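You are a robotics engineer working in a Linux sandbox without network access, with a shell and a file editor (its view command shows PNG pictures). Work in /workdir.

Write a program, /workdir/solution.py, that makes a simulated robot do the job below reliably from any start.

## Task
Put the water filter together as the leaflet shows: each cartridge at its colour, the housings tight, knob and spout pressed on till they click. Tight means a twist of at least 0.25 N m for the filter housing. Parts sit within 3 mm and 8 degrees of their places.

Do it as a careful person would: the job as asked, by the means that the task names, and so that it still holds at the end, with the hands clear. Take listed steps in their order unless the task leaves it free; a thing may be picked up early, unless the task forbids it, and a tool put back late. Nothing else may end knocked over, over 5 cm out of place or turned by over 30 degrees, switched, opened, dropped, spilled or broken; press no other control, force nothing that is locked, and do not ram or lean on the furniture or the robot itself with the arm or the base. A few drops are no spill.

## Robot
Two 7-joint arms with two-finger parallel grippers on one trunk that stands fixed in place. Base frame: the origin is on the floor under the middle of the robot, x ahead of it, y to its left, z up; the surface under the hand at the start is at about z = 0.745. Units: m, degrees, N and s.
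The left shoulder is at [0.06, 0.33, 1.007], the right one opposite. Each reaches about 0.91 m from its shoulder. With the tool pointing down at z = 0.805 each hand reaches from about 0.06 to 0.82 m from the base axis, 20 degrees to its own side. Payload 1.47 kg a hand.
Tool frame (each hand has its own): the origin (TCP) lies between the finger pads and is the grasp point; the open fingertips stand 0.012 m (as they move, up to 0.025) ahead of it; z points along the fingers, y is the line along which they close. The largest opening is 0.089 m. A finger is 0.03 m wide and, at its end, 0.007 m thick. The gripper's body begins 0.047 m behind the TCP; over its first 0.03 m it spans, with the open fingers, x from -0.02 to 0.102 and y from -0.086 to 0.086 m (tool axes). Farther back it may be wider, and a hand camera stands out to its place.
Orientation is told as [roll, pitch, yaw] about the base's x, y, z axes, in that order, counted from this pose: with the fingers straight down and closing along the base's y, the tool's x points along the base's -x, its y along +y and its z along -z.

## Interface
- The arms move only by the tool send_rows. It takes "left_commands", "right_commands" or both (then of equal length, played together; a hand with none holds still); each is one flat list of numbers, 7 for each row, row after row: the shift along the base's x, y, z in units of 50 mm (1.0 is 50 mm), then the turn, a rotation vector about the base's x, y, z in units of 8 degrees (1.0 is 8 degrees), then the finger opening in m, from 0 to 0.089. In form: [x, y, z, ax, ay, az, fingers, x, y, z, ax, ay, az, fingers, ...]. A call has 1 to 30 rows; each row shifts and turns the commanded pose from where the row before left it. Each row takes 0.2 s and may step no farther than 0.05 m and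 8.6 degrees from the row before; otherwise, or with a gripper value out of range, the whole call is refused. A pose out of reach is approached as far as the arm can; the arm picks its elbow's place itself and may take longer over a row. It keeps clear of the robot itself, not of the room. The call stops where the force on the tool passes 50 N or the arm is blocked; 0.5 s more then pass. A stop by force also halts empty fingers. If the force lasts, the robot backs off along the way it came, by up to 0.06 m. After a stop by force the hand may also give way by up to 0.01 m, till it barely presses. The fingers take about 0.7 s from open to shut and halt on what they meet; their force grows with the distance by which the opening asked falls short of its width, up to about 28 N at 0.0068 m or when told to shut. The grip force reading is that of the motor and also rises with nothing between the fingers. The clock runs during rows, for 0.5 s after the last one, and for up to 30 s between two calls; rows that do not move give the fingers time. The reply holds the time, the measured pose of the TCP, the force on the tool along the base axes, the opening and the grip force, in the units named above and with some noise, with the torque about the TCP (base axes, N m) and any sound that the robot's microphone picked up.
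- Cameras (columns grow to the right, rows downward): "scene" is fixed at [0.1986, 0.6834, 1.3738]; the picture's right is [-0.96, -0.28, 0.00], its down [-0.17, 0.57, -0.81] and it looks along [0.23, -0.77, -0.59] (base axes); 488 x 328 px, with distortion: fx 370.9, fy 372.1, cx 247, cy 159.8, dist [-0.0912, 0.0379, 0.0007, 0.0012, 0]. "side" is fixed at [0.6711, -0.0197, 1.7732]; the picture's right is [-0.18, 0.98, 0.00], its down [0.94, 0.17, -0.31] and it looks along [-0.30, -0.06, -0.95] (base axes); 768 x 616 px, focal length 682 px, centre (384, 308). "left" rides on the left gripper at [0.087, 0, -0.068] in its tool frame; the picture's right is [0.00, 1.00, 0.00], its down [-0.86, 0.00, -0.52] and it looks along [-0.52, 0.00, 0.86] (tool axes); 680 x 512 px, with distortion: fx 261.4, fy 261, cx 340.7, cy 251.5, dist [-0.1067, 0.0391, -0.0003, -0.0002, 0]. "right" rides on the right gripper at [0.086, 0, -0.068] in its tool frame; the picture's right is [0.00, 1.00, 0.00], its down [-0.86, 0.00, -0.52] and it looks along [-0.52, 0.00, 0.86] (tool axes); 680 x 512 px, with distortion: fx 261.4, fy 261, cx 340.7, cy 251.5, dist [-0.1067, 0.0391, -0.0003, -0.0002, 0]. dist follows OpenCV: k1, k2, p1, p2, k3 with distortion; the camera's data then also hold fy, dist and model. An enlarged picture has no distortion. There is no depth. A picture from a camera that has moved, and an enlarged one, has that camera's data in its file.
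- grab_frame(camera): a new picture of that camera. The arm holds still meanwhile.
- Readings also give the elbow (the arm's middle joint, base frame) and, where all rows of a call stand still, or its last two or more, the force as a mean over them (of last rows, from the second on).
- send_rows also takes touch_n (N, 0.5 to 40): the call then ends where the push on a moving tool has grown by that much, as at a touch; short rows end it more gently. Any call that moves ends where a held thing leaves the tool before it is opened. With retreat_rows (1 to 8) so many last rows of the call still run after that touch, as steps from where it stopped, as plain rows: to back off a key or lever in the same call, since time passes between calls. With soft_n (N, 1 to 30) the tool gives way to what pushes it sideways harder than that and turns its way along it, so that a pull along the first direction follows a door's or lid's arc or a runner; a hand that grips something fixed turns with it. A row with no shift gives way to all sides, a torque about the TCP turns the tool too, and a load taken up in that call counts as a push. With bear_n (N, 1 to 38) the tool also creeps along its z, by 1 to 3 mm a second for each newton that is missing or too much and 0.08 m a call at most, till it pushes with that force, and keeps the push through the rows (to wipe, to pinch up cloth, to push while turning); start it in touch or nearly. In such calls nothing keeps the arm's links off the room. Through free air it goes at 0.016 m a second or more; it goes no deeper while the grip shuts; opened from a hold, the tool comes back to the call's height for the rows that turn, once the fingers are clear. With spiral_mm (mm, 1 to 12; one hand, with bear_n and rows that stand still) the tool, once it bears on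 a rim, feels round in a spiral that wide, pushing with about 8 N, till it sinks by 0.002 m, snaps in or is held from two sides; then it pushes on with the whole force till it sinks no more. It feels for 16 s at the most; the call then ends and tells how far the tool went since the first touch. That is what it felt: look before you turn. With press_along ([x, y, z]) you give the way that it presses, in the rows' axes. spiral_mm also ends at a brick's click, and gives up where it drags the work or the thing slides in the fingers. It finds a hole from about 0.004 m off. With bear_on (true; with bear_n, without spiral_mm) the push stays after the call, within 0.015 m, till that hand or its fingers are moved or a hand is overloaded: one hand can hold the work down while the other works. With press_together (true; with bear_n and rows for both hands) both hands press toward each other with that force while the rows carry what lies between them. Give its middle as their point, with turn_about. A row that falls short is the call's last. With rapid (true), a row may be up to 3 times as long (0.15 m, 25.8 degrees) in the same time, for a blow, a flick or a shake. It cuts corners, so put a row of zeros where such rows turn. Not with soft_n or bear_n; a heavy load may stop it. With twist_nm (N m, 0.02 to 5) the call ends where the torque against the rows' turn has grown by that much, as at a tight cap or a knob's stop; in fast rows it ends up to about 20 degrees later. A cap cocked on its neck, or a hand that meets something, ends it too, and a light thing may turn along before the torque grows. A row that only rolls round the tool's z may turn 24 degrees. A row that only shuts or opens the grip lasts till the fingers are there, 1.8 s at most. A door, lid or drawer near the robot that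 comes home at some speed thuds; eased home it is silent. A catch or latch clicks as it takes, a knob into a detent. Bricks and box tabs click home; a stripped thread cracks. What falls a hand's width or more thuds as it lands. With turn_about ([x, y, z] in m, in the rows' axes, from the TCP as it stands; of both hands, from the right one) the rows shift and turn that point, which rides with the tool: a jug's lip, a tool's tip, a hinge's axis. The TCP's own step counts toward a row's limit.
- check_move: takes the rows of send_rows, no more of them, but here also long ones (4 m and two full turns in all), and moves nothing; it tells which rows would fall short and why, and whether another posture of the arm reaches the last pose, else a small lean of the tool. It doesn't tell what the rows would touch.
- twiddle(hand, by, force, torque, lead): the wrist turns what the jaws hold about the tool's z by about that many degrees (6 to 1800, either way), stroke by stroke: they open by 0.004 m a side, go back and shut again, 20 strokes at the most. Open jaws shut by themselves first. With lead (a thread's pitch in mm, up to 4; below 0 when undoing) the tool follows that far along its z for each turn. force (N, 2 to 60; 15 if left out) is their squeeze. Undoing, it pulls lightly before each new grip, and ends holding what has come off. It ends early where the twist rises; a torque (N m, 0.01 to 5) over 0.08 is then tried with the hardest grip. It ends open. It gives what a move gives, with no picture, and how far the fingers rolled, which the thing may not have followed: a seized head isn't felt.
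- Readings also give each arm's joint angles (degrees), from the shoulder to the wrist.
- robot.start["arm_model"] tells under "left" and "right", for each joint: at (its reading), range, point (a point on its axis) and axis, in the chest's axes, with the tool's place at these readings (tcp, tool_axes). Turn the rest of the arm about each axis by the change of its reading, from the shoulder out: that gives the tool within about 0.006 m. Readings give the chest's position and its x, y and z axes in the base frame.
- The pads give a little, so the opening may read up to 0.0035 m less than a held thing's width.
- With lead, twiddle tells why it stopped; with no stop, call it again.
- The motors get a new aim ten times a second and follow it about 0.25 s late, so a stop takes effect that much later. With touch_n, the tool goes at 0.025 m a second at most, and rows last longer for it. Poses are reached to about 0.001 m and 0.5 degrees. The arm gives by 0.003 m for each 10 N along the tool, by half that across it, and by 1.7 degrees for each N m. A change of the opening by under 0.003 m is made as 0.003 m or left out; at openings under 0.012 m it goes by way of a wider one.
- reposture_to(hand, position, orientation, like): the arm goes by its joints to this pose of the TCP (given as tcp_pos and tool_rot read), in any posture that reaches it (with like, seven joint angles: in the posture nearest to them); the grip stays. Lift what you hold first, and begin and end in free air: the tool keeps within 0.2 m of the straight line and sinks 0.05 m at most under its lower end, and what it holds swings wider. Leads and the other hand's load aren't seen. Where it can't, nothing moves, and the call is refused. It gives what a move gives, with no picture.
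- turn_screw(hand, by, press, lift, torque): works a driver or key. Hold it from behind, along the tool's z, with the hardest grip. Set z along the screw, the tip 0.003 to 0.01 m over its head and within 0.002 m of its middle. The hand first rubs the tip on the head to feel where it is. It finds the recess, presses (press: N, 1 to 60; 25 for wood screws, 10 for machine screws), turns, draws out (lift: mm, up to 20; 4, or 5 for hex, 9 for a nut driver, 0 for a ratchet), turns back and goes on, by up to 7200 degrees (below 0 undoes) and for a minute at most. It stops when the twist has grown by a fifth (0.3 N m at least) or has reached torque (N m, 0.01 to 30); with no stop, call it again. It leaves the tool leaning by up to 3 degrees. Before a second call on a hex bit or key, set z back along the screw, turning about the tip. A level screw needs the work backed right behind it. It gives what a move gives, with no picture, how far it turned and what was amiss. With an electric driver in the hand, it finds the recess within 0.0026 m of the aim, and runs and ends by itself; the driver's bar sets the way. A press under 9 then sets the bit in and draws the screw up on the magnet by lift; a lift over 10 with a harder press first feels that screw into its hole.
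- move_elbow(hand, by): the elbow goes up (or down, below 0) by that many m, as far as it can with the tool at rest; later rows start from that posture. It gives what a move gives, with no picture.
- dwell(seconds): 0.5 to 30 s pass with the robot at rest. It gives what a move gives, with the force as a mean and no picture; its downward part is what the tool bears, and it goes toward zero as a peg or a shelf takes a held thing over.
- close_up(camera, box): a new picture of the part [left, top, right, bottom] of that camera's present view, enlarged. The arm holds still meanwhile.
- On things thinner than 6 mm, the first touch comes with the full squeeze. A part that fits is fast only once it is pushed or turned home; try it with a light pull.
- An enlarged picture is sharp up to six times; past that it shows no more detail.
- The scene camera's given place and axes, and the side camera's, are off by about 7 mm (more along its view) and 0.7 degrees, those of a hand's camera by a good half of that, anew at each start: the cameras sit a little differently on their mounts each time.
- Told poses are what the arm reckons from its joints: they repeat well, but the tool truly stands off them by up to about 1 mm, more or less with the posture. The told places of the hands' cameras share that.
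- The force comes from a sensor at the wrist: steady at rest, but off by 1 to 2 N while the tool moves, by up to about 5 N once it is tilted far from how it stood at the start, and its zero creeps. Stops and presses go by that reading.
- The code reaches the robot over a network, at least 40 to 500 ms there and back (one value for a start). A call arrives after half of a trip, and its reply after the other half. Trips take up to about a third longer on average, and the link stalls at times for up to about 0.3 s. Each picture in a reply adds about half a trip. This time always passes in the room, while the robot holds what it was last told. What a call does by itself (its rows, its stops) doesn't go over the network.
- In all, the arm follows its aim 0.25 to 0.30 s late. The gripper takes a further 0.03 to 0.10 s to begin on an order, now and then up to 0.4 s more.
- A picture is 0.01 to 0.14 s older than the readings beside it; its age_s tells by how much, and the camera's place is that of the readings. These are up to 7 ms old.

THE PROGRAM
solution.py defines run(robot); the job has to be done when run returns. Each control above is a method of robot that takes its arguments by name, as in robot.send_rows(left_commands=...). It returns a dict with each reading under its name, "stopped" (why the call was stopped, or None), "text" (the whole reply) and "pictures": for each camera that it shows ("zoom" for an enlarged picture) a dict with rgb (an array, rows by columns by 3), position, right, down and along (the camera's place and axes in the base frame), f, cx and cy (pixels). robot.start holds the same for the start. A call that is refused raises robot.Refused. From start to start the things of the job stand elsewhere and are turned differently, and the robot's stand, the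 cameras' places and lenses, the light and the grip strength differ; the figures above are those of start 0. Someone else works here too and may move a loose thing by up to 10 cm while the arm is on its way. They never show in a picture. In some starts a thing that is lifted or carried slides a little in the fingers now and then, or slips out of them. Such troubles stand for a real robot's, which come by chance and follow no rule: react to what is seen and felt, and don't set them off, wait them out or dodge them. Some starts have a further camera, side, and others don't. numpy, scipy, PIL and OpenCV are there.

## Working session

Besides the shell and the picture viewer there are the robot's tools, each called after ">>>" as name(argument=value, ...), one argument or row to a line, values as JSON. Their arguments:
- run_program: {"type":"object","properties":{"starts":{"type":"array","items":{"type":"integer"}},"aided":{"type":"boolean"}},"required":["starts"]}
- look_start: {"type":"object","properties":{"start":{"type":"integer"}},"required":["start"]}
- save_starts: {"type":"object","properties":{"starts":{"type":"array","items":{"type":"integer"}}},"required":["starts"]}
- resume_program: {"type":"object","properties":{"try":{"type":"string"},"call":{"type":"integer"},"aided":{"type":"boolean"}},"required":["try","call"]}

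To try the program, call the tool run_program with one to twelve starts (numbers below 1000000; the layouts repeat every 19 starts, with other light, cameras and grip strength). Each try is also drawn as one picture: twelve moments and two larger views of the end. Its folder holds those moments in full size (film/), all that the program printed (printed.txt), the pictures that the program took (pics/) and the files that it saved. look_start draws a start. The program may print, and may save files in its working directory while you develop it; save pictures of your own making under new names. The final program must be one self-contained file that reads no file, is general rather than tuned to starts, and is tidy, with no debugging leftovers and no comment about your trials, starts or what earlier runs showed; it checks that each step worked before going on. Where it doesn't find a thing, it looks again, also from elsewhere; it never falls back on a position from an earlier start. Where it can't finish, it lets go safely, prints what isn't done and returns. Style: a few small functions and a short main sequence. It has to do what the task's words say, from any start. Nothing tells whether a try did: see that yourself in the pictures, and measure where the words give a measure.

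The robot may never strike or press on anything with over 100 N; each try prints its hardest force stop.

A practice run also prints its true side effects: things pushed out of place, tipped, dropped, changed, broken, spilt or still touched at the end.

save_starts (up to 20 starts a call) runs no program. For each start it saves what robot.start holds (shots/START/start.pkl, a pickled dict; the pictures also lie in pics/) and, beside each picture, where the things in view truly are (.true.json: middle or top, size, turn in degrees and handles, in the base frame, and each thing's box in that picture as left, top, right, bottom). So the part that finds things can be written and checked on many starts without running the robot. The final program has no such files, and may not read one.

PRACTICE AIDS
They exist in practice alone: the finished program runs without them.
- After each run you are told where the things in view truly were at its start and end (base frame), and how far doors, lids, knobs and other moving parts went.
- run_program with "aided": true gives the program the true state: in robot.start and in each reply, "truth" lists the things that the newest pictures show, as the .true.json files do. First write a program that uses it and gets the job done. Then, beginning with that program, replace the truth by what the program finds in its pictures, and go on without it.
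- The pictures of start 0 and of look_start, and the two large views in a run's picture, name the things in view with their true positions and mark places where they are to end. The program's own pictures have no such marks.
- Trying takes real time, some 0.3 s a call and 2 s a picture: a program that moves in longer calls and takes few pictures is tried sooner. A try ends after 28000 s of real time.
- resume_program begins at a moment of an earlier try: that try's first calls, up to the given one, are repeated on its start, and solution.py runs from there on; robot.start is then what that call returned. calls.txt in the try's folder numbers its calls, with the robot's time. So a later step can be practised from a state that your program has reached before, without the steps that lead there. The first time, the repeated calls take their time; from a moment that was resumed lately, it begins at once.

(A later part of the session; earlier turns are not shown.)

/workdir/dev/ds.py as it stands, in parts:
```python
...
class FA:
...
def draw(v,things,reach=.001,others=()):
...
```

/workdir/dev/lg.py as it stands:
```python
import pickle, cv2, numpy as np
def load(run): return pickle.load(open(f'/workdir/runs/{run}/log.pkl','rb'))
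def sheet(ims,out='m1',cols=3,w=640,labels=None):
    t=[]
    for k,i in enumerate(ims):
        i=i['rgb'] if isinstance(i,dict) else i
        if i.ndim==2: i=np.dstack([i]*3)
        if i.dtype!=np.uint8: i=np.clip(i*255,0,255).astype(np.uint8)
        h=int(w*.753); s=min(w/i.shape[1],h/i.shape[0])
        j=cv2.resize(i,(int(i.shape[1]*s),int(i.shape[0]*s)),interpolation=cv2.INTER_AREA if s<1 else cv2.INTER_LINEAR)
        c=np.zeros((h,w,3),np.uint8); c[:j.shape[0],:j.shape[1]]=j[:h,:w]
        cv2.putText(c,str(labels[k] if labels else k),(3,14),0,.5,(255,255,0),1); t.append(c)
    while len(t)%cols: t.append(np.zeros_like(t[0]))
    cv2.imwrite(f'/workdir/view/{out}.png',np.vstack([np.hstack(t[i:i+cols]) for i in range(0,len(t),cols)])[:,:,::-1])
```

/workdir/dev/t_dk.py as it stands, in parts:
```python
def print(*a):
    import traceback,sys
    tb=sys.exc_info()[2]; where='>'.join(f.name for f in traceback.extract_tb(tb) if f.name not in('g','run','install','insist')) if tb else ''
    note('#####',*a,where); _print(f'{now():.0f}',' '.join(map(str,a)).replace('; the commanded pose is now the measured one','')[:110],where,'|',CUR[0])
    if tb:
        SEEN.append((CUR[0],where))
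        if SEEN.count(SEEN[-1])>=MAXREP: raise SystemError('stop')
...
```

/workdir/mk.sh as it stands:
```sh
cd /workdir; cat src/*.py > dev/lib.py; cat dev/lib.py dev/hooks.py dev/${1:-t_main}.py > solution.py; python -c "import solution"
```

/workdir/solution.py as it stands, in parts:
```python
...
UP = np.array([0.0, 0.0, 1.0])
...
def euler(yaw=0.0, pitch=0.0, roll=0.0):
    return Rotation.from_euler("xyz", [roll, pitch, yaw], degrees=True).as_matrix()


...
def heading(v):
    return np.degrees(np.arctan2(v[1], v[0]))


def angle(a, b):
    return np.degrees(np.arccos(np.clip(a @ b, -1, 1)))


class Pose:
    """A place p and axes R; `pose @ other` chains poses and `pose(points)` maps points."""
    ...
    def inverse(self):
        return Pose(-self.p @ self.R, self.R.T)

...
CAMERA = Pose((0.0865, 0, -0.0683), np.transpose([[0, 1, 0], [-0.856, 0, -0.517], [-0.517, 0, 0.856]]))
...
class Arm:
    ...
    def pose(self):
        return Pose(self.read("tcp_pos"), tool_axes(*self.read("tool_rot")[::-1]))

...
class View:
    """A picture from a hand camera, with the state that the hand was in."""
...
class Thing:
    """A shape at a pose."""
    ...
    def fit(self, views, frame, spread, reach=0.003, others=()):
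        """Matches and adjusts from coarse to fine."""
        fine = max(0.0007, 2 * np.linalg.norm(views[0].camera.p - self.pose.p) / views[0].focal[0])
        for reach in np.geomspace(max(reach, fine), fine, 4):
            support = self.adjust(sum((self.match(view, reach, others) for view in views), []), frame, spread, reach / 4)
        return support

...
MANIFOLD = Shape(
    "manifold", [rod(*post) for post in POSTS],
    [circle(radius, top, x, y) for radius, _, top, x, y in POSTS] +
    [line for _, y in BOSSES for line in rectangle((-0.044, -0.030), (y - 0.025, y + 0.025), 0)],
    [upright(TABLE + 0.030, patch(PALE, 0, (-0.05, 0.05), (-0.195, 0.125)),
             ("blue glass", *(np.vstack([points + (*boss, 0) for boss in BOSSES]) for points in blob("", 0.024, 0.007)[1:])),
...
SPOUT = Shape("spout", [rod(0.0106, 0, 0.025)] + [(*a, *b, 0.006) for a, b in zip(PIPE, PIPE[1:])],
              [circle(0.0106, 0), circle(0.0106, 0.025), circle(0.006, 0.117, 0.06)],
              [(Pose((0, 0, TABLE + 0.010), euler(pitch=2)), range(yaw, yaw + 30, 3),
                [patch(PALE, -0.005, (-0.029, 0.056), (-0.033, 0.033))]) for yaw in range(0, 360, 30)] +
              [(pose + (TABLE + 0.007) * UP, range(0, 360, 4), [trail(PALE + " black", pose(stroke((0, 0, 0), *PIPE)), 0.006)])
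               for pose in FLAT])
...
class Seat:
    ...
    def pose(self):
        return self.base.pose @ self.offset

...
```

View /workdir/view/m1.png

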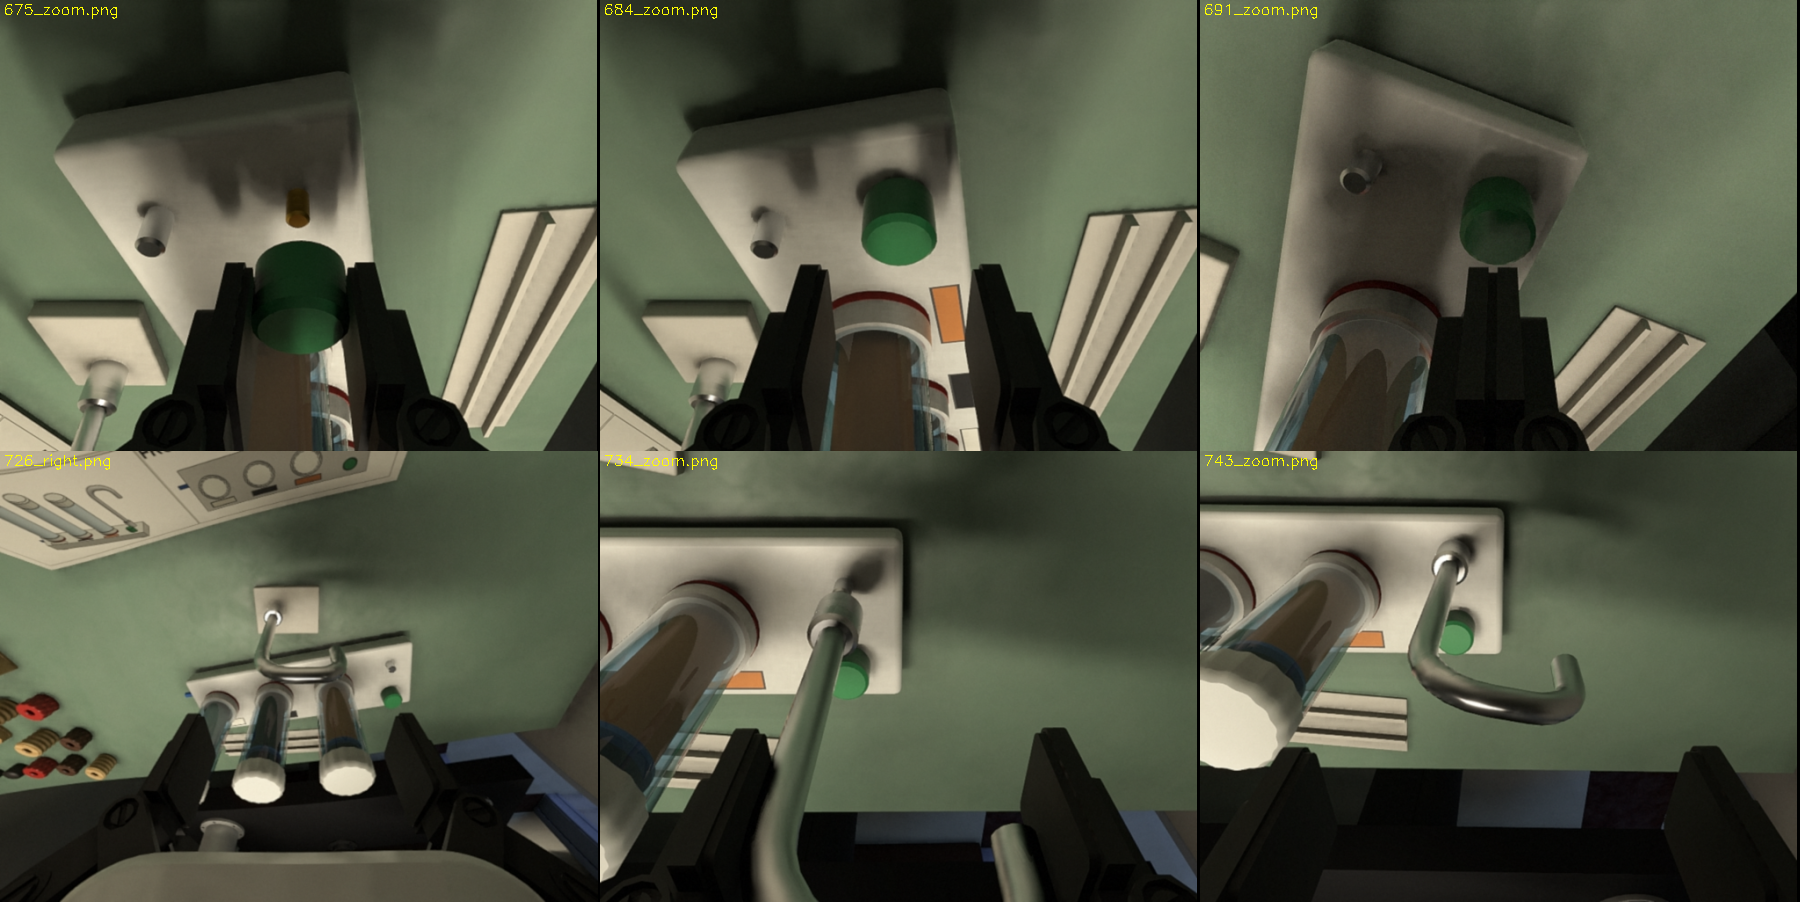

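```bash
cd /workdir && sh mk.sh >/dev/null; cat src/*.py > solution.py; cd dev && cat > pv.py <<'E'
# views from a clean run's pics folder
from ds import *
import os
def pics(run): return sorted(glob.glob(f'/workdir/runs/{run}/pics/*.png'),key=lambda f:int(os.path.basename(f).split('_')[0]))
def pv(run,n,opening,arm=None):
    f=[f for f in pics(run) if int(os.path.basename(f).split('_')[0])==n][0]; P=json.load(open(f[:-4]+'.json')); P['rgb']=cv2.imread(f)[:,:,::-1].copy()
    cam=Pose(P['position'],np.transpose([P['right'],P['down'],P['along']])); tool=cam@CAMERA.inverse()
    a=arm or FA(tool.p,tool.R,opening,'x'); a.pose=tool; a.w=opening; a.doubt=.003; v=View(a,P); v.rgb=P['rgb']; return v
def mount_on(v,m):
    p=m.pose; s=0
    for r in(.008,.004): s=m.fit([v],m.pose,(0,0,0,0,0,0,.005,.005,.005,.008,.008,.008),r)
    return s
E
cat > t_65.py <<'E'
from pv import *
m=Thing(MANIFOLD,Pose((.525,.035,.775))); run='039_start65'
V=[]; a=None
for n,o in((743,.089),(734,.072),(726,.089)):
    v=pv(run,n,o,a); a=v.arm; V.append(v); print(n,v.tool.p.round(4),heading(-v.tool.R[:,0]).round(1),angle(v.tool.axis,-UP).round(1))
print(mount_on(V[0],m)); ims=[]
for v,p in zip(V,((.549,-.128,.775),(.549,-.128,.811),(.641,.004,.755))):
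    R=[]
    for y in(-80,-90,-100,-110):
        t=Thing(SPOUT,Pose(p,euler(y))); s=t.fit([v],Pose(t.pose.p),(.002,.002,.002,.02,.02,.1),.005); R.append((s,y,t)); print(y,round(s,2),t.pose.p.round(4),heading(t.pose.R[:,0]).round(1),angle(t.pose.axis,UP).round(1))
    ims+=[draw(v,[max(R,key=lambda r:r[0])[2]]),draw(v,[R[1][2]])]
sheet(ims[::2]+ims[1::2],w=600)
E
python t_65.py
```

```text
743 [ 0.5489 -0.1613  0.9816] -179.5 0.9
734 [ 0.5499 -0.1595  0.9313] -179.9 0.0
726 [ 0.6339 -0.0331  0.9713] 167.7 1.8
0.3890784982935154
-80 0.56 [ 0.5487 -0.1265  0.7723] -84.6 0.4
-90 0.62 [ 0.5494 -0.1268  0.7756] -93.8 0.3
-100 0.72 [ 0.5485 -0.1265  0.773 ] -101.5 0.7
-110 0.58 [ 0.5491 -0.1267  0.7744] -106.9 0.3
-80 0.71 [ 0.5508 -0.1294  0.8101] -82.0 1.1
-90 0.69 [ 0.5506 -0.1293  0.8092] -91.7 1.2
-100 0.79 [ 0.5504 -0.1292  0.8088] -101.3 1.2
-110 0.74 [ 0.5505 -0.1293  0.809 ] -107.6 1.1
-80 0.5 [0.6394 0.0089 0.7515] -73.1 2.3
-90 0.56 [0.6407 0.0076 0.7505] -88.4 2.1
-100 0.7 [0.6424 0.0061 0.7549] -99.5 2.2
-110 0.6 [0.6416 0.0069 0.7551] -111.7 2.2
```

View /workdir/view/m1.png

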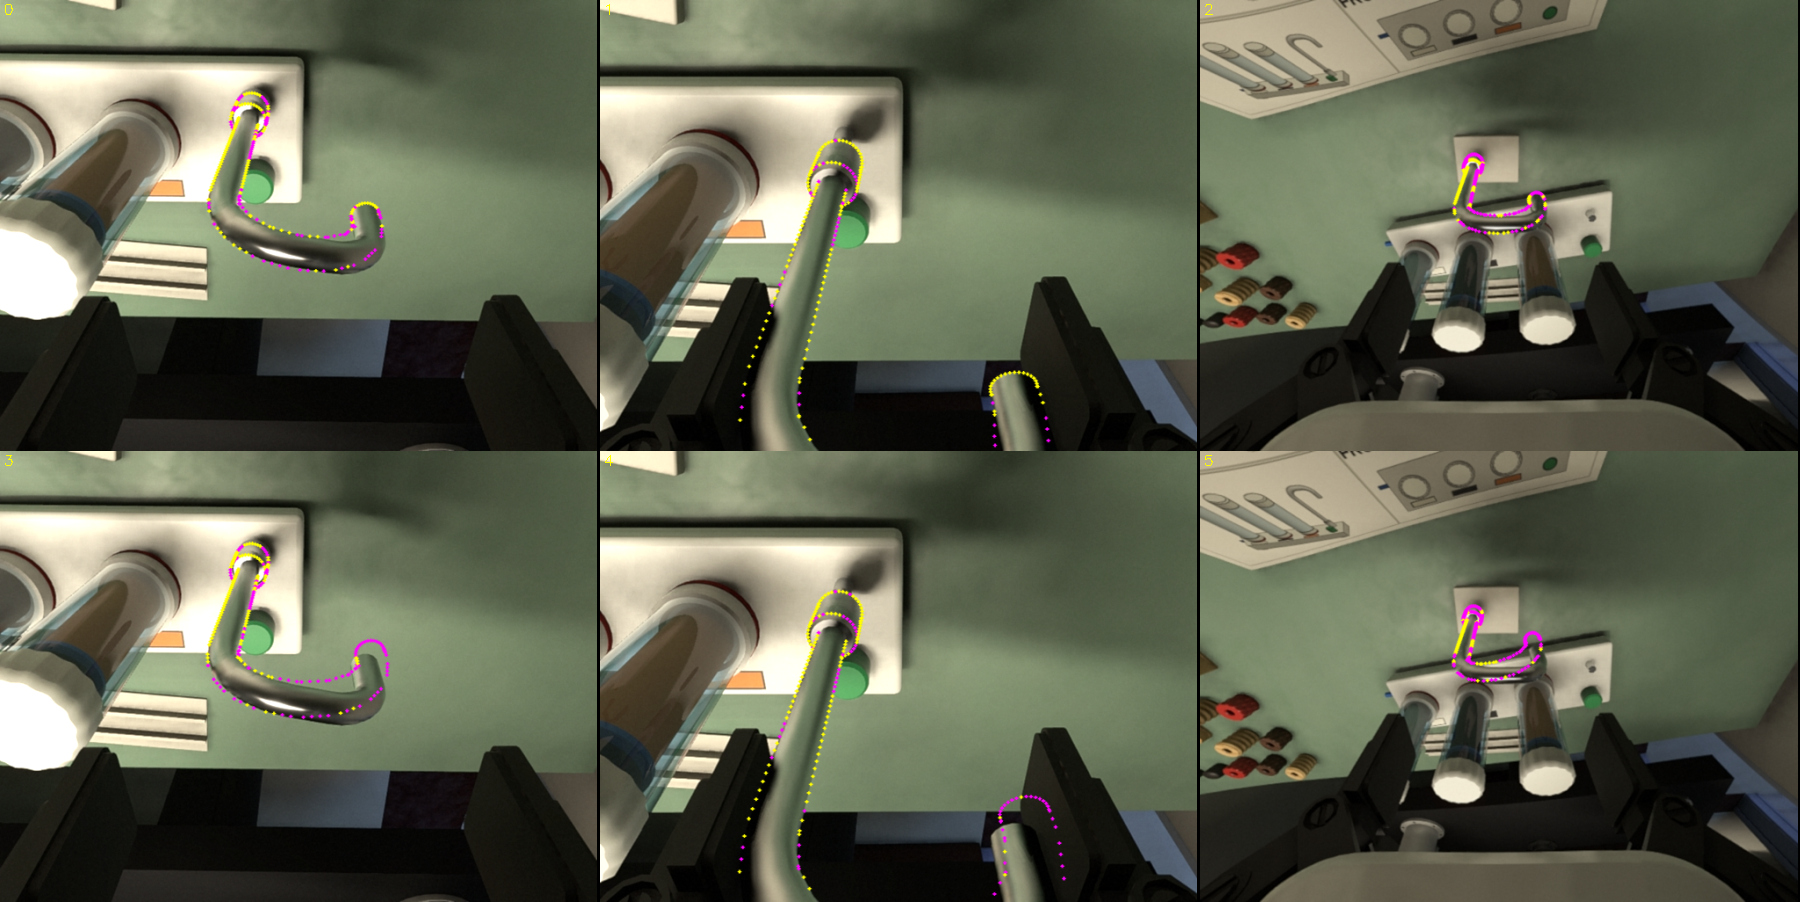

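```bash
cd /workdir; wc -l src/*.py; cat src/h_work.py src/i_main.py
```

```text
   84 src/a_base.py
  161 src/b_arm.py
   82 src/c_view.py
  140 src/d_shape.py
  114 src/e_parts.py
  211 src/f_bench.py
  104 src/g_plan.py
  236 src/h_work.py
   80 src/i_main.py
 1212 total
# ---------------------------------------------------------------- handling

IN_HAND = (0.002, 0.001, 0.002, 0.01, 0.04, 0.02)      # how a held thing may differ from a first guess
LEVEL = (0.002, 0.002, 0, 0, 0, 0.002)                 # the same for a thing whose height is known


def approach(bench, arm, thing, grasp, opening):
    """Brings the hand to where it has a thing in view and can go straight in to the grasp."""
    arm.visits.append(thing.middle)
    bench.make_room(arm)
    arm.grip(opening)
    bench.travel(arm, (thing.pose @ grasp).back(standoff(thing, grasp.inverse())))


def find_again(bench, arm, thing):
    """Makes sure from close by that a thing lies as expected, and corrects its pose."""
    view, before = arm.look(2 if thing.shape.length < 0.1 else 1), thing.pose
    support = thing.search([view], Pose(thing.middle), ON_TABLE, bench.others(thing))
    if support < 0.6 * thing.support or np.linalg.norm(thing.pose.p - before.p) > 0.015:
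        thing.pose = before
        raise Trouble("it is not where it was")


def close_in(arm, thing, grasp):
    """Goes straight in to a grasp, feeling for anything in the way."""
    pose = thing.pose @ grasp
    arm.settle(pose.back(standoff(thing, grasp.inverse()) - 0.02))
    if not arm.move(pose.back(0.005), touch_n=5):
        arm.move(pose, step=0.002, touch_n=5)
    if np.linalg.norm(pose.p - arm.pose.p) > 0.003:
        raise Trouble("the fingers met something on the way in")


def seize(arm, thing, grip, grasp):
    close_in(arm, thing, grasp)
    if abs(arm.grip(0) - grip.width) > 0.004:
        arm.grip(grip.opening)
        raise Trouble("the fingers did not close on it")
    arm.held, arm.hold, arm.style, arm.origin = thing, arm.pose.inverse() @ thing.pose, grip, thing.pose


def let_go(arm):
    """Opens the fingers and draws back; gives the thing that was held."""
    thing, arm.held = arm.held, None
    thing.pose = arm.pose @ arm.hold
    arm.grip(min(arm.style.opening, arm.style.width * 1.45))
    arm.go(arm.pose.back(standoff(thing, arm.hold)), step=0.015)
    return thing


def pick_up(bench, things, seat=None):
    """Picks up the handiest of these things; gives the arm that holds it."""
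    thing, arm, grip, grasp = choose(bench, things, GRIPS[things[0].shape], bench.arms, seat)
    approach(bench, arm, thing, grasp, grip.opening)
    find_again(bench, arm, thing)
    seize(arm, thing, grip, grasp)
    bench.loose.remove(thing)
    bench.rise(arm)
    return arm


def take(bench, seat):
    """Picks up a part for a seat, after moving another part out of its way if need be."""
    things = [thing for thing in bench.loose if thing.shape is seat.shape]
    if not things:
        raise Trouble("it is not in sight")
    with suppress(Blocked):
        return pick_up(bench, things, seat)
    others = [thing for thing in bench.loose if thing not in things and gaps(thing, things[0]).min() < 0.08]
    for neighbour in sorted(others, key=lambda thing: gaps(thing, things[0]).min())[:1]:
        if bench.examine(neighbour):
            set_down(bench, pick_up(bench, [neighbour]))
    return pick_up(bench, things, seat)


def meeting(bench, giver, taker):
    """Where to hold a part out so that both hands lean alike."""
    shape, options = giver.held.shape, []
    pitch = angle(giver.hold.axis, -UP) / 2
    for yaw, spin in product((90, 70, 110), range(0, 360, 90) if shape is SPOUT else (0,)):
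        axes = euler(taker.side * yaw, pitch) @ euler(spin)
        thing = Thing(shape, Pose((0.42, 0.09 - 0.04 * taker.side, 1.07), axes) @ Pose((0, 0, -shape.length / 2)))
        cost, twist = stance(bench, giver, thing, giver.hold, giver.style.opening, bench.obstacles())
        options.append((cost + abs(yaw - 90) / 20, thing.pose @ (twist or Pose())))
    return min(options, key=lambda option: option[0])[1]


def hand_over(bench, giver, seat):
    """Holds out a part that was not upright, for the other hand to take it by its top; gives that arm."""
    taker, thing = bench.partner(giver), giver.held
    thing.pose = meeting(bench, giver, taker)
    offer = thing.pose @ giver.hold.inverse()
    hand = [offer(gripper_cloud(opening)) for opening in (giver.style.width, giver.style.opening)]
    _, _, grip, grasp = choose(bench, [thing], [grip for grip in GRIPS[thing.shape] if grip.from_top], [taker], seat, hand)
    bench.travel(giver, offer)
    taker.grip(grip.opening)
    taker.swing((thing.pose @ grasp).back(0.18))
    taker.go((thing.pose @ grasp).back(standoff(thing, grip.hold)))
    if thing.search([taker.look()], Pose(offer.p), (0.003,) * 3 + (0.04,) * 3) < 0.3:
        raise Trouble("it does not sit in the fingers as it should")
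    seize(taker, thing, grip, grasp)
    let_go(giver)
    return taker


def line_up(bench, arm, seat, twist):
    """Hovers over a seat and lines the held part up with it by sight; gives the tool's pose at the seat."""
    part = arm.held
    for _ in range(4):
        view, part.pose, base = arm.look(), arm.pose @ arm.hold, Thing(seat.base.shape, seat.base.pose)
        if part.search([view], arm.pose, IN_HAND) < 0.45:
            raise Trouble("it does not sit in the fingers as it should")
        if base.fit([view], Pose(seat.pose.p), LEVEL, others=bench.others(seat.base) + [part]) < 0.4:
            if base.shape is not MANIFOLD:
                raise Trouble(f"the {base.shape.name} does not show clearly")
            base = seat.base      # it is fixed, and only hidden by the part
        arm.hold = arm.pose.inverse() @ part.pose
        goal = base.pose @ seat.offset @ twist @ arm.hold.inverse()
        arm.settle(goal + seat.hover * UP)
        if np.linalg.norm(arm.pose.p - view.tool.p) < 0.0015:
            break
    return goal


def lower(arm, goal):
    """Pushes the held part down into its seat, feeling round for the way in if it stays on a rim."""
    for feel in ({}, {}, dict(spiral_mm=4), dict(spiral_mm=6)):
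        arm.move(arm.pose + min(0, goal.p[2] - arm.pose.p[2]) * UP, step=0.002, touch_n=4)
        arm.send([np.zeros(6)] * 10, bear_n=15, press_along=[0, 0, -1], **feel)
        if abs(arm.read("opening") - arm.style.width) > 0.004:
            raise Trouble("it has left the fingers")
        if arm.pose.p[2] < goal.p[2] + 0.002:
            return
    if arm.pose.p[2] > goal.p[2] + 0.0055:      # a part that is nearly in would drag its seat up with it
        raise Trouble("it does not go into its seat")


def check_seated(bench, arm, part, pose):
    """Makes sure by sight that a part has come to rest at this pose."""
    part.pose = pose
    support = part.search([arm.look()], pose, ON_TABLE, bench.others(part))
    if support < 0.4 or np.linalg.norm(part.pose.p - pose.p) > 0.0045:
        part.pose = pose
        raise Trouble("it does not sit in its place")


def put(bench, arm, seat):
    """Brings the held part to its seat and lets go of it there."""
    bench.make_room(arm)
    _, twist = seat.stance(bench, arm, arm.style, arm.hold)
    if not twist:
        raise Trouble("this hand does not reach its place")
    bench.travel(arm, seat.pose @ twist @ arm.hold.inverse() + seat.hover * UP)
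    goal = line_up(bench, arm, seat, twist)
    if seat.drop:
        arm.move(goal, step=0.002, touch_n=3)
    else:
        lower(arm, goal)
    bench.loose.append(arm.held)
    check_seated(bench, arm, let_go(arm), seat.pose + -seat.drop * UP)


def set_down(bench, arm):
    """Stands the held part on a free spot, or else puts it back, or else lowers it onto a free spot as it hangs."""
    part, obstacles = arm.held, bench.obstacles()
    spots = grid((bench.corner[0] + 0.08, 0.64), (bench.wall + 0.15, 0.33), (TABLE, TABLE), step=0.03)
    room = np.minimum(cKDTree(obstacles[:, :2]).query(spots[:, :2])[0], 0.11) - 0.02 * np.abs(spots[:, 1])
    spots = spots[np.argsort(-room)[:6]]
    goal = Pose(spots[0] + arm.hold(part.shape.cloud)[:, 2].max() * UP, tool_axes())
    for pose in [Pose(spot) for spot in spots if part.shape is not SPOUT] + [arm.origin]:
        _, twist = stance(bench, arm, Thing(part.shape, pose), arm.hold, arm.style.opening, obstacles)
        if twist:
            goal = pose @ twist @ arm.hold.inverse()
            break
    bench.make_room(arm)
    bench.travel(arm, bench.way_up(arm, goal)[-1])
    with suppress(Trouble):      # it is let go wherever it touches down
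        bench.travel(arm, goal + 0.04 * UP)
        lower(arm, goal)
    bench.loose.append(let_go(arm))


def touch_top(arm, pose):
    """Feels for the top of a part with the shut fingertips; gives how far it stands above this pose of the tool."""
    arm.grip(0)
    arm.settle(pose + 0.012 * UP)
    arm.move(pose + -0.004 * UP, step=0.001, touch_n=3)
    return arm.pose.p[2] - pose.p[2]


def screw(bench, seat):
    """Screws a housing that stands on its boss down till it is tight."""
    housing, home = seat.part, seat.pose + -0.0088 * UP
    _, arm, grip, grasp = choose(bench, [housing], GRIPS[HOUSING][:1], bench.arms)
    approach(bench, arm, housing, grasp, grip.opening)
    check_seated(bench, arm, housing, Pose((*home.p[:2], housing.pose.p[2]), housing.pose.R))
    housing.pose.p = (housing.pose.p + (*home.p[:2], housing.pose.p[2])) / 2
    close_in(arm, housing, grasp)
    for _ in range(3):
        if "torque" in str(arm.call("twiddle", hand=arm.name, by=1440, force=25, torque=0.4, lead=3)):
            break
    else:
        raise Trouble("it does not get tight")
    housing.pose.p[2] = home.p[2]
    arm.grip(grip.opening)
    arm.go(arm.pose.back(standoff(housing, grip.hold)))
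    excess = touch_top(arm, Pose(home((0, 0, 0.141 + fingertip(0))), arm.pose.R))
    arm.go(arm.pose + 0.03 * UP)
    if abs(excess) > 0.002:
        raise Trouble("it is tight, but not all the way down")


def press(bench, seat):
    """Pushes a part home with the shut fingertips, toward its foot and harder and harder, till it clicks."""
    part = seat.part
    _, arm, grip, grasp = choose(bench, [part], PUSHES[part.shape], bench.arms)
    approach(bench, arm, part, grasp, 0)
    check_seated(bench, arm, part, seat.pose)
    pose, tare = part.pose @ grasp, arm.read("wrist_force")
    line, shift = unit(pose.back(-fingertip(0)).p - part.pose.p), np.zeros(3)
    touch_top(arm, pose)
    while not arm.clicks and arm.pose.p[2] > pose.p[2] - 0.006:
        push = arm.read("wrist_force") - tare
        if np.linalg.norm(push) > 46:
            break
        step = 3e-4 * (push - (push @ line) * line) - 0.0012 * line
        if arm.send([np.r_[step, 0, 0, 0], np.zeros(6)]):
            break
        shift += step
    if not arm.state["stopped"]:
        arm.send([np.r_[-shift / 4, 0, 0, 0]] * 4)
    arm.go(pose + 0.04 * UP)
    if not arm.clicks:
        raise Trouble("it does not click")


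# ---------------------------------------------------------------- the job

def read_labels(views, manifold):
    """The colours of the labels beside the three bosses."""
    labels = [manifold.pose(grid((-0.040, -0.034), (y - 0.018, y + 0.018), (0, 0), step=0.003)) for _, y in BOSSES]

    def amount(colour, points):
        return sum(np.sum(view.sample(view.shares[colour], view.project(points)[None]) * view.sees(points)) for view in views)
    return max(permutations(CARTRIDGES), key=lambda colours: sum(map(amount, colours, labels)))


def prepare(bench, attempt):
    """Finds everything; gives the seats in the order of the leaflet."""
    views = bench.survey(attempt)
    bench.find_edges(views)
    bench.manifold = manifold = scan(views, MANIFOLD, bench.corner, (0.75, 0.3), 0.003)[0][1]
    for arm in bench.arms:
        bench.calibrate(arm)
    bench.take_stock(views)
    cartridges = [Seat(CARTRIDGES[colour], manifold, (*boss, 0.012), 0.018)
                  for boss, colour in zip(BOSSES, read_labels(views, manifold))]
    return [*(Seat(RING, manifold, (*boss, 0.0232), 0.008, drop=0.0232) for boss in BOSSES), *cartridges,
            *(Seat(STOPPER, seat.part, (0, 0, 0.088), 0.007) for seat in cartridges),
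            *(Seat(HOUSING, manifold, (*boss, 0.0128), 0.113) for boss in BOSSES),
            Seat(KNOB, manifold, (*KNOB_PIN, 0), 0.012), Seat(SPOUT, manifold, (*SPOUT_PIN, 0), 0.016, yaw=-90)]


def install(bench, attempt, seat):
    """Brings a part to its seat, unless one is there already, and makes it fast."""
    if attempt:
        bench.take_stock(bench.survey(attempt), seat.shape)
    if seat.part not in bench.fitted:
        if not any(map(seat.holds, bench.loose)):
            arm = take(bench, seat)
            put(bench, arm if arm.style.from_top else hand_over(bench, arm, seat), seat)
        placed = min(bench.loose, key=lambda thing: not seat.holds(thing))
        seat.part.pose = placed.pose
        bench.loose.remove(placed)
        bench.fitted.append(seat.part)
    if seat.shape is HOUSING:
        screw(bench, seat)
    if seat.shape in PUSHES and not any(arm.clicks for arm in bench.arms):
        press(bench, seat)


def clear_hands(bench):
    """Lets go of whatever is held, safely, and lifts both hands away."""
    for arm in sorted(bench.arms, key=lambda arm: arm.held is not None):
        if arm.held and arm.grip(0) > arm.style.width / 2:
            set_down(bench, arm)
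        arm.held = None
        if arm.pose.axis[2] > -0.85:
            arm.go(arm.pose.back(0.08))
        bench.rise(arm)


def insist(bench, name, step, *arguments):
    """Does a step; after trouble, frees the hands and tries again."""
    for attempt in range(7):
        try:
            if attempt:
                clear_hands(bench)
            return step(bench, attempt, *arguments)
        except Trouble as trouble:
            print(f"Trouble with the {name}: {trouble}")
    raise Trouble(f"the {name} and all that comes after it")


def run(robot):
    bench = Bench(robot)
    try:
        for seat in insist(bench, "first look", prepare):
            for arm in bench.arms:
                arm.clicks = 0
            insist(bench, seat.shape.name, install, seat)
    except Trouble as trouble:
        print("Not done:", trouble)
    for _ in range(3):
        with suppress(Trouble):
            return clear_hands(bench)
```

```bash
cd /workdir; cat src/d_shape.py src/e_parts.py
```

```text
# ---------------------------------------------------------------- shapes

def circle(radius, z, x=0.0, y=0.0, start=0.0, end=2 * np.pi):
    angles = np.linspace(start, end, int(24 + 1500 * radius))
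    return np.c_[x + radius * np.cos(angles), y + radius * np.sin(angles), z + 0 * angles]


def stroke(*corners, step=0.003):
    """Points along a line through these corners."""
    pieces = [np.linspace(a, b, int(np.linalg.norm(np.subtract(a, b)) / step) + 1, endpoint=False)
              for a, b in zip(corners, corners[1:])]
    return np.vstack(pieces + [corners[-1]])


def rectangle(x, y, z):
    return [stroke((x[i], y[0], z), (x[i], y[1], z)) for i in (0, 1)] + \
           [stroke((x[0], y[i], z), (x[1], y[i], z)) for i in (0, 1)]


def rod(radius, low, high, x=0.0, y=0.0):
    """An upright cylinder, as its two ends and its radius."""
    return x, y, low, x, y, high, radius


def hidden(points, eye, rods):
    """Which points lie behind one of the rods."""
    axes, lengths = unit(rods[:, 3:6] - rods[:, :3]), np.linalg.norm(rods[:, 3:6] - rods[:, :3], axis=1)
    start, way = points[:, None] - rods[:, :3], (eye - points)[:, None]
    height, climb = (start * axes).sum(-1), (way * axes).sum(-1) + 1e-9
    first, last = np.clip(np.sort([(3e-4 - height) / climb, (lengths - 3e-4 - height) / climb], 0), 0, 1)
    start, way = start - height[..., None] * axes, way - climb[..., None] * axes
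    nearest = np.clip(-(start * way).sum(-1) / (way * way).sum(-1), first, last)
    return np.any((first < last) & (np.linalg.norm(start + nearest[..., None] * way, axis=-1) < rods[:, 6] - 3e-4), 1)


class Shape:
    """A kind of thing: its rods, sharp edges and rounded top rims, the ways it rests and its tilts after a fall."""

    def __init__(self, name, rods, lines, rests, tilts=(), brims=()):
        self.name, self.rods, self.lines, self.rests, self.brims = name, np.array(rods), lines, rests, brims
        self.length = self.rods[:, 5].max()
        self.tumbles = [Pose(R=euler(yaw, tilt)) @ Pose((0, 0, -self.length / 2))
                        for tilt in tilts for yaw in range(0, 360, 30 if tilt % 180 else 360)]

    @cached_property
    def cloud(self):
        """Points that fill the rods."""
        ends, radius = self.rods[:, :6].reshape(-1, 3), self.rods[:, 6].max()
        points = grid(*np.c_[ends.min(0) - radius, ends.max(0) + radius], step=0.003)
        return points[hidden(points, points + 1e-6, self.rods + [0, 0, -0.001, 0, 0, 0.001, 0.001])]

    def outline(self, eye):
        """Points and tangents of the edges and of the rods' contours, as seen from `eye`."""
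        lines, facing = list(self.lines), np.arctan2(eye[1], eye[0])
        for radius, z in self.brims:      # seen from above, only the far side of a rounded rim makes an edge
            near = np.arccos(min(1, radius / np.hypot(*eye[:2]))) * (eye[2] > z)
            lines.append(circle(radius, z, start=facing + near, end=facing - near + 2 * np.pi))
        for a, b, radius in zip(self.rods[:, :3], self.rods[:, 3:6], self.rods[:, 6]):
            across = np.cross(unit(b - a), eye - a)
            sine = min(1, radius / np.linalg.norm(across))
            toward, across = np.cross(unit(across), unit(b - a)) * sine, unit(across) * np.sqrt(1 - sine ** 2)
            if sine < 0.8 and np.linalg.norm(b - a) > 0.005:
                lines += [stroke(a, b) + radius * (toward + side * across) for side in (1, -1)]
        return np.vstack([(line[1:] + line[:-1]) / 2 for line in lines]), \
            unit(np.vstack([np.diff(line, axis=0) for line in lines]))


class Thing:
    """A shape at a pose."""

    def __init__(self, shape, pose):
        self.shape, self.pose, self.support = shape, pose, 0.9      # the support that a good view should give

    @property
    def rods(self):
        rods = self.shape.rods
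        return np.c_[self.pose(rods[:, :3]), self.pose(rods[:, 3:6]), rods[:, 6]]

    @property
    def middle(self):
        return self.pose((0, 0, self.shape.length / 2))

    def match(self, view, reach, others=()):
        """Pairs the visible outline with edges in a picture; a list that is empty if too little is in sight."""
        points, tangents = self.shape.outline(self.pose.inverse()(view.camera.p))
        rods = np.vstack([thing.rods for thing in (self, *others)])
        seen = view.sees(self.pose(points)) & ~hidden(self.pose(points), view.camera.p, rods)
        if seen.sum() < 12:
            return []
        return [(view, points[seen], *view.edges(self.pose(points[seen]), tangents[seen] @ self.pose.R.T, reach))]

    def adjust(self, matches, frame, spread, tolerance):
        """Brings the outline onto the matched edges; gives the share of it that then lies on them.

        `spread` tells how far the thing may shift along and turn about the axes of `frame`;
        six more numbers tell the same for the camera on its mount.
        """
        if not matches:
            return 0.0
        arm, start, spread = matches[0][0].arm, frame.inverse() @ self.pose, np.r_[spread, np.zeros(6)][:12]
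        mount, free = arm.mount, np.eye(12)[spread > 0] * spread

        def misses(steps):
            self.pose, arm.mount = frame.nudged((steps @ free)[:6]) @ start, mount.nudged((steps @ free)[6:])
            return np.concatenate([np.where(found, ((view.project(self.pose(points)) - pixels) * normals).sum(1), 1)
                                   for view, points, pixels, normals, found in matches]) / tolerance

        steps = np.zeros(len(free))
        for _ in range(5):
            miss = misses(steps)
            slopes = np.transpose([(misses(steps + 1e-3 * step) - miss) / 1e-3 for step in np.eye(len(free))])
            weighted = 0.2 * slopes.T / (1 + miss ** 2)
            steps -= np.linalg.solve(weighted @ slopes + np.eye(len(free)), weighted @ miss + steps)
        return np.mean(np.abs(misses(steps)) < 2)

    def fit(self, views, frame, spread, reach=0.003, others=()):
        """Matches and adjusts from coarse to fine."""
        fine = max(0.0007, 2 * np.linalg.norm(views[0].camera.p - self.pose.p) / views[0].focal[0])
        for reach in np.geomspace(max(reach, fine), fine, 4):
            support = self.adjust(sum((self.match(view, reach, others) for view in views), []), frame, spread, reach / 4)
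        return support

    def search(self, views, frame, spread, others=(), starts=()):
        """Fits from several starting poses and then, while the fit is poor, from jogs of the best one."""
        arm, mount = views[0].arm, views[0].arm.mount

        def attempt(pose):
            self.pose = pose
            support = self.fit(views, frame, spread, 0.004, others)
            arm.mount = mount
            return support, self.pose

        best, pose = max(map(attempt, (self.pose, *starts)), key=lambda result: result[0])
        for jog in np.random.default_rng(0).normal(size=(40, 6)) * spread[:6]:
            if best < 0.7 and (result := attempt(frame.nudged(jog) @ frame.inverse() @ pose))[0] > best + 0.06:
                best, pose = result
        self.pose = pose
        return best


# ---------------------------------------------------------------- the parts
# A mark is (colours, inside, outside): these colours show at the level points `inside`, and less at `outside`.
# A rest is (the shape's pose, the yaws to try, its marks about that pose's foot).

def disc(z, outer, inner=0.0):
    points = grid((-outer, outer), (-outer, outer), (z, z), step=0.001)
    return points[np.abs(np.hypot(points[:, 0], points[:, 1]) - (outer + inner) / 2) <= (outer - inner) / 2]


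def blob(colours, z, radius, hole=0.0):
    return colours, disc(z, radius, hole), disc(z, radius + 0.006, radius)


def patch(colours, z, x, y, rim=0.006):
    points = grid((x[0] - rim, x[1] + rim), (y[0] - rim, y[1] + rim), (z, z), step=rim / 4)
    inside = np.all((points[:, :2] >= (x[0], y[0])) & (points[:, :2] <= (x[1], y[1])), 1)
    return colours, points[inside], points[~inside]


def trail(colours, line, radius):
    points = grid(*np.c_[line.min(0) - 3 * radius, line.max(0) + 3 * radius][:2], (0, 0), step=0.002)
    gap = cKDTree(line).query(points)[0]
    return colours, points[gap < radius], points[(radius < gap) & (gap < 2.5 * radius)]


def upright(z, *marks, yaws=(0,)):
    return Pose((0, 0, z)), yaws, marks


def lying(length, radius, *marks):
    return [(Pose((-length / 2, 0, TABLE + radius), euler(pitch=90)), range(yaw, yaw + 180, 6), marks) for yaw in (0, 180)]


def cartridge(name, side, top):
    return Shape(name, [rod(0.017, 0, 0.095)], [circle(radius, z) for radius in (0.017, 0.0079) for z in (0, 0.095)],
                 [upright(TABLE, blob(top, 0.095, 0.017), blob(side, 0.05, 0.017), blob(side, 0.01, 0.017)),
                  lying(0.095, 0.017, patch(top, 0.003, (-0.047, 0.047), (-0.017, 0.017)))[0]])


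PALE = "white grey"
BOSSES, KNOB_PIN, SPOUT_PIN = ((0, 0.085), (0, 0), (0, -0.085)), (-0.026, -0.163), (0.024, -0.163)
POSTS = [(0.0195, 0, 0.0117, *boss) for boss in BOSSES] + [(0.006, 0.0117, 0.0282, *boss) for boss in BOSSES] + \
        [(0.004, 0, 0.0102, *KNOB_PIN), (0.005, 0, 0.014, *SPOUT_PIN)]
MANIFOLD = Shape(
    "manifold", [rod(*post) for post in POSTS],
    [circle(radius, top, x, y) for radius, _, top, x, y in POSTS] +
    [line for _, y in BOSSES for line in rectangle((-0.044, -0.030), (y - 0.025, y + 0.025), 0)],
    [upright(TABLE + 0.030, patch(PALE, 0, (-0.05, 0.05), (-0.195, 0.125)),
             ("blue glass", *(np.vstack([points + (*boss, 0) for boss in BOSSES]) for points in blob("", 0.024, 0.007)[1:])),
             yaws=range(-90, 90, 2))])
LEVELS = TABLE, TABLE + 0.011, TABLE + 0.030      # the table, the rings' rest and the manifold's top
RING = Shape("ring", [rod(0.0275, 0, 0.004)], [circle(0.0275, 0), circle(0.0275, 0.004), circle(0.0215, 0.004)],
             [upright(z, blob("red", 0.002, 0.0275, 0.0215), ("red", disc(0.002, 0.0275, 0.0215), disc(0.002, 0.018)))
              for z in LEVELS], tilts=(0, 12, 24))
CARTRIDGES = {"white": cartridge("sediment cartridge", PALE, PALE),
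              "black": cartridge("carbon cartridge", "black", "black grey"),
              "orange": cartridge("ceramic cartridge", "orange", "orange tan")}
STOPPER = Shape("stopper", [rod(0.006, 0, 0.007), rod(0.0192, 0.007, 0.0097), rod(0.007, 0.0097, 0.0233)],
                [circle(0.006, 0.0005), circle(0.006, 0.007), circle(0.0192, 0.007), circle(0.0192, 0.0097),
                 circle(0.017, 0.0123), circle(0.007, 0.0123), circle(0.007, 0.0233)],
                [upright(z, blob("blue", 0.01, 0.019)) for z in LEVELS[::2]], tilts=(0, 29, 135, 180))
HOUSING = Shape("housing", [rod(0.0272, 0, 0.0126), rod(0.0244, 0.0126, 0.1382)],
                [circle(0.0272, 0), circle(0.0272, 0.0126), circle(0.0245, 0.1226)],
                [upright(TABLE, blob(PALE, 0.138, 0.0245), blob("glass", 0.07, 0.024), blob("glass " + PALE, 0.008, 0.027)),
                 *lying(0.14, 0.026, patch("glass", 0, (-0.056, 0.05), (-0.023, 0.023)),
                        patch(PALE, 0.012, (0.052, 0.07), (-0.022, 0.022)),
                        patch(PALE, 0.012, (-0.07, -0.058), (-0.024, 0.024)))], brims=[(0.0246, 0.1382)])
KNOB = Shape("knob", [rod(0.013, 0, 0.018)], [circle(0.0045, 0), circle(0.013, 0), circle(0.013, 0.018), circle(0.011, 0.02)],
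             [upright(z, blob("green", 0.012, 0.013)) for z in LEVELS[::2]], tilts=(0, 45, 90, 135, 180))
PIPE = [(0, 0, 0.025)] + [(0.03 - 0.03 * np.cos(a), 0, 0.124 + 0.03 * np.sin(a)) for a in np.linspace(0, np.pi, 9)] + \
       [(0.06, 0, 0.117)]
FLAT = [Pose((0, 0, 0), euler(roll=roll)) @ Pose((-0.02, 0, -0.077)) for roll in (90, -90)]
SPOUT = Shape("spout", [rod(0.0106, 0, 0.025)] + [(*a, *b, 0.006) for a, b in zip(PIPE, PIPE[1:])],
              [circle(0.0106, 0), circle(0.0106, 0.025), circle(0.006, 0.117, 0.06)],
              [(Pose((0, 0, TABLE + 0.010), euler(pitch=2)), range(yaw, yaw + 30, 3),
                [patch(PALE, -0.005, (-0.029, 0.056), (-0.033, 0.033))]) for yaw in range(0, 360, 30)] +
              [(pose + (TABLE + 0.007) * UP, range(0, 360, 4), [trail(PALE + " black", pose(stroke((0, 0, 0), *PIPE)), 0.006)])
               for pose in FLAT])
BOARD = [(0, -0.21, 0), (0.19, -0.21, 0.265), (0.19, 0.21, 0.265), (0, 0.21, 0)]
LEAFLET = Shape("leaflet", [rod(0.001, 0, 0.001)], [stroke(BOARD[i - 1], BOARD[i], step=0.01) for i in (0, 1, 3)],
                [upright(TABLE, (PALE, grid((0, 0.14), (-0.21, 0.21), (0, 0), step=0.004), np.vstack(
                    [grid(x, y, (0, 0), step=0.004) for x, y in (((-0.012, 0), (-0.21, 0.21)), ((0, 0.02), (0.21, 0.25)),
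                                                                 ((0, 0.02), (-0.25, -0.21)))])), yaws=range(-30, 30, 2))])


def plane(views, colours, xs, ys, z):
    """A map of how much these colours show at a level plane, as a mean over the views."""
    points = np.dstack(np.meshgrid(xs, ys, z, indexing="ij"))
    seen = [view.sees(points) for view in views]
    shares = [view.sample(sum(view.shares[name] for name in colours.split()), view.project(points)) for view in views]
    return np.float32(np.sum(np.multiply(seen, shares), 0) / np.maximum(np.sum(seen, 0), 1))


def scan(views, shape, low, high, step, count=1, apart=0.025):
    """The best matches of a shape's marks between two corners, as (score, thing), best first."""
    found = []
    for rest, yaws, marks in shape.rests:
        rim = int(max(np.hypot(*points[:, :2].T).max() for _, _, points in marks) / step) + 2
        xs, ys = (np.arange(low[i] - rim * step, high[i] + rim * step, step) for i in (0, 1))
        scores, bins = 1, (np.arange(-rim, rim + 2) - 0.5) * step
        for colours, *sides in marks:
            picture = plane(views, colours, xs, ys, rest.p[2] + sides[0][0, 2])
            kernels = [np.subtract(*(np.histogram2d(*(side @ euler(yaw).T)[:, :2].T, bins)[0] / len(side) for side in sides))
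                       for yaw in yaws]
            scores *= np.clip([cv2.filter2D(picture, -1, kernel)[rim:-rim, rim:-rim] for kernel in kernels], 0.01, 1)
        best = scores.max(0) ** (1 / len(marks))
        for _ in range(count):
            i, j = np.unravel_index(best.argmax(), best.shape)
            pose = Pose((xs[i + rim], ys[j + rim], 0), euler(yaws[scores[:, i, j].argmax()])) @ rest
            found.append((best[i, j], Thing(shape, pose)))
            cv2.circle(best, (j, i), int(apart / step), -1, -1)
    return sorted(found, key=lambda pair: -pair[0])
```

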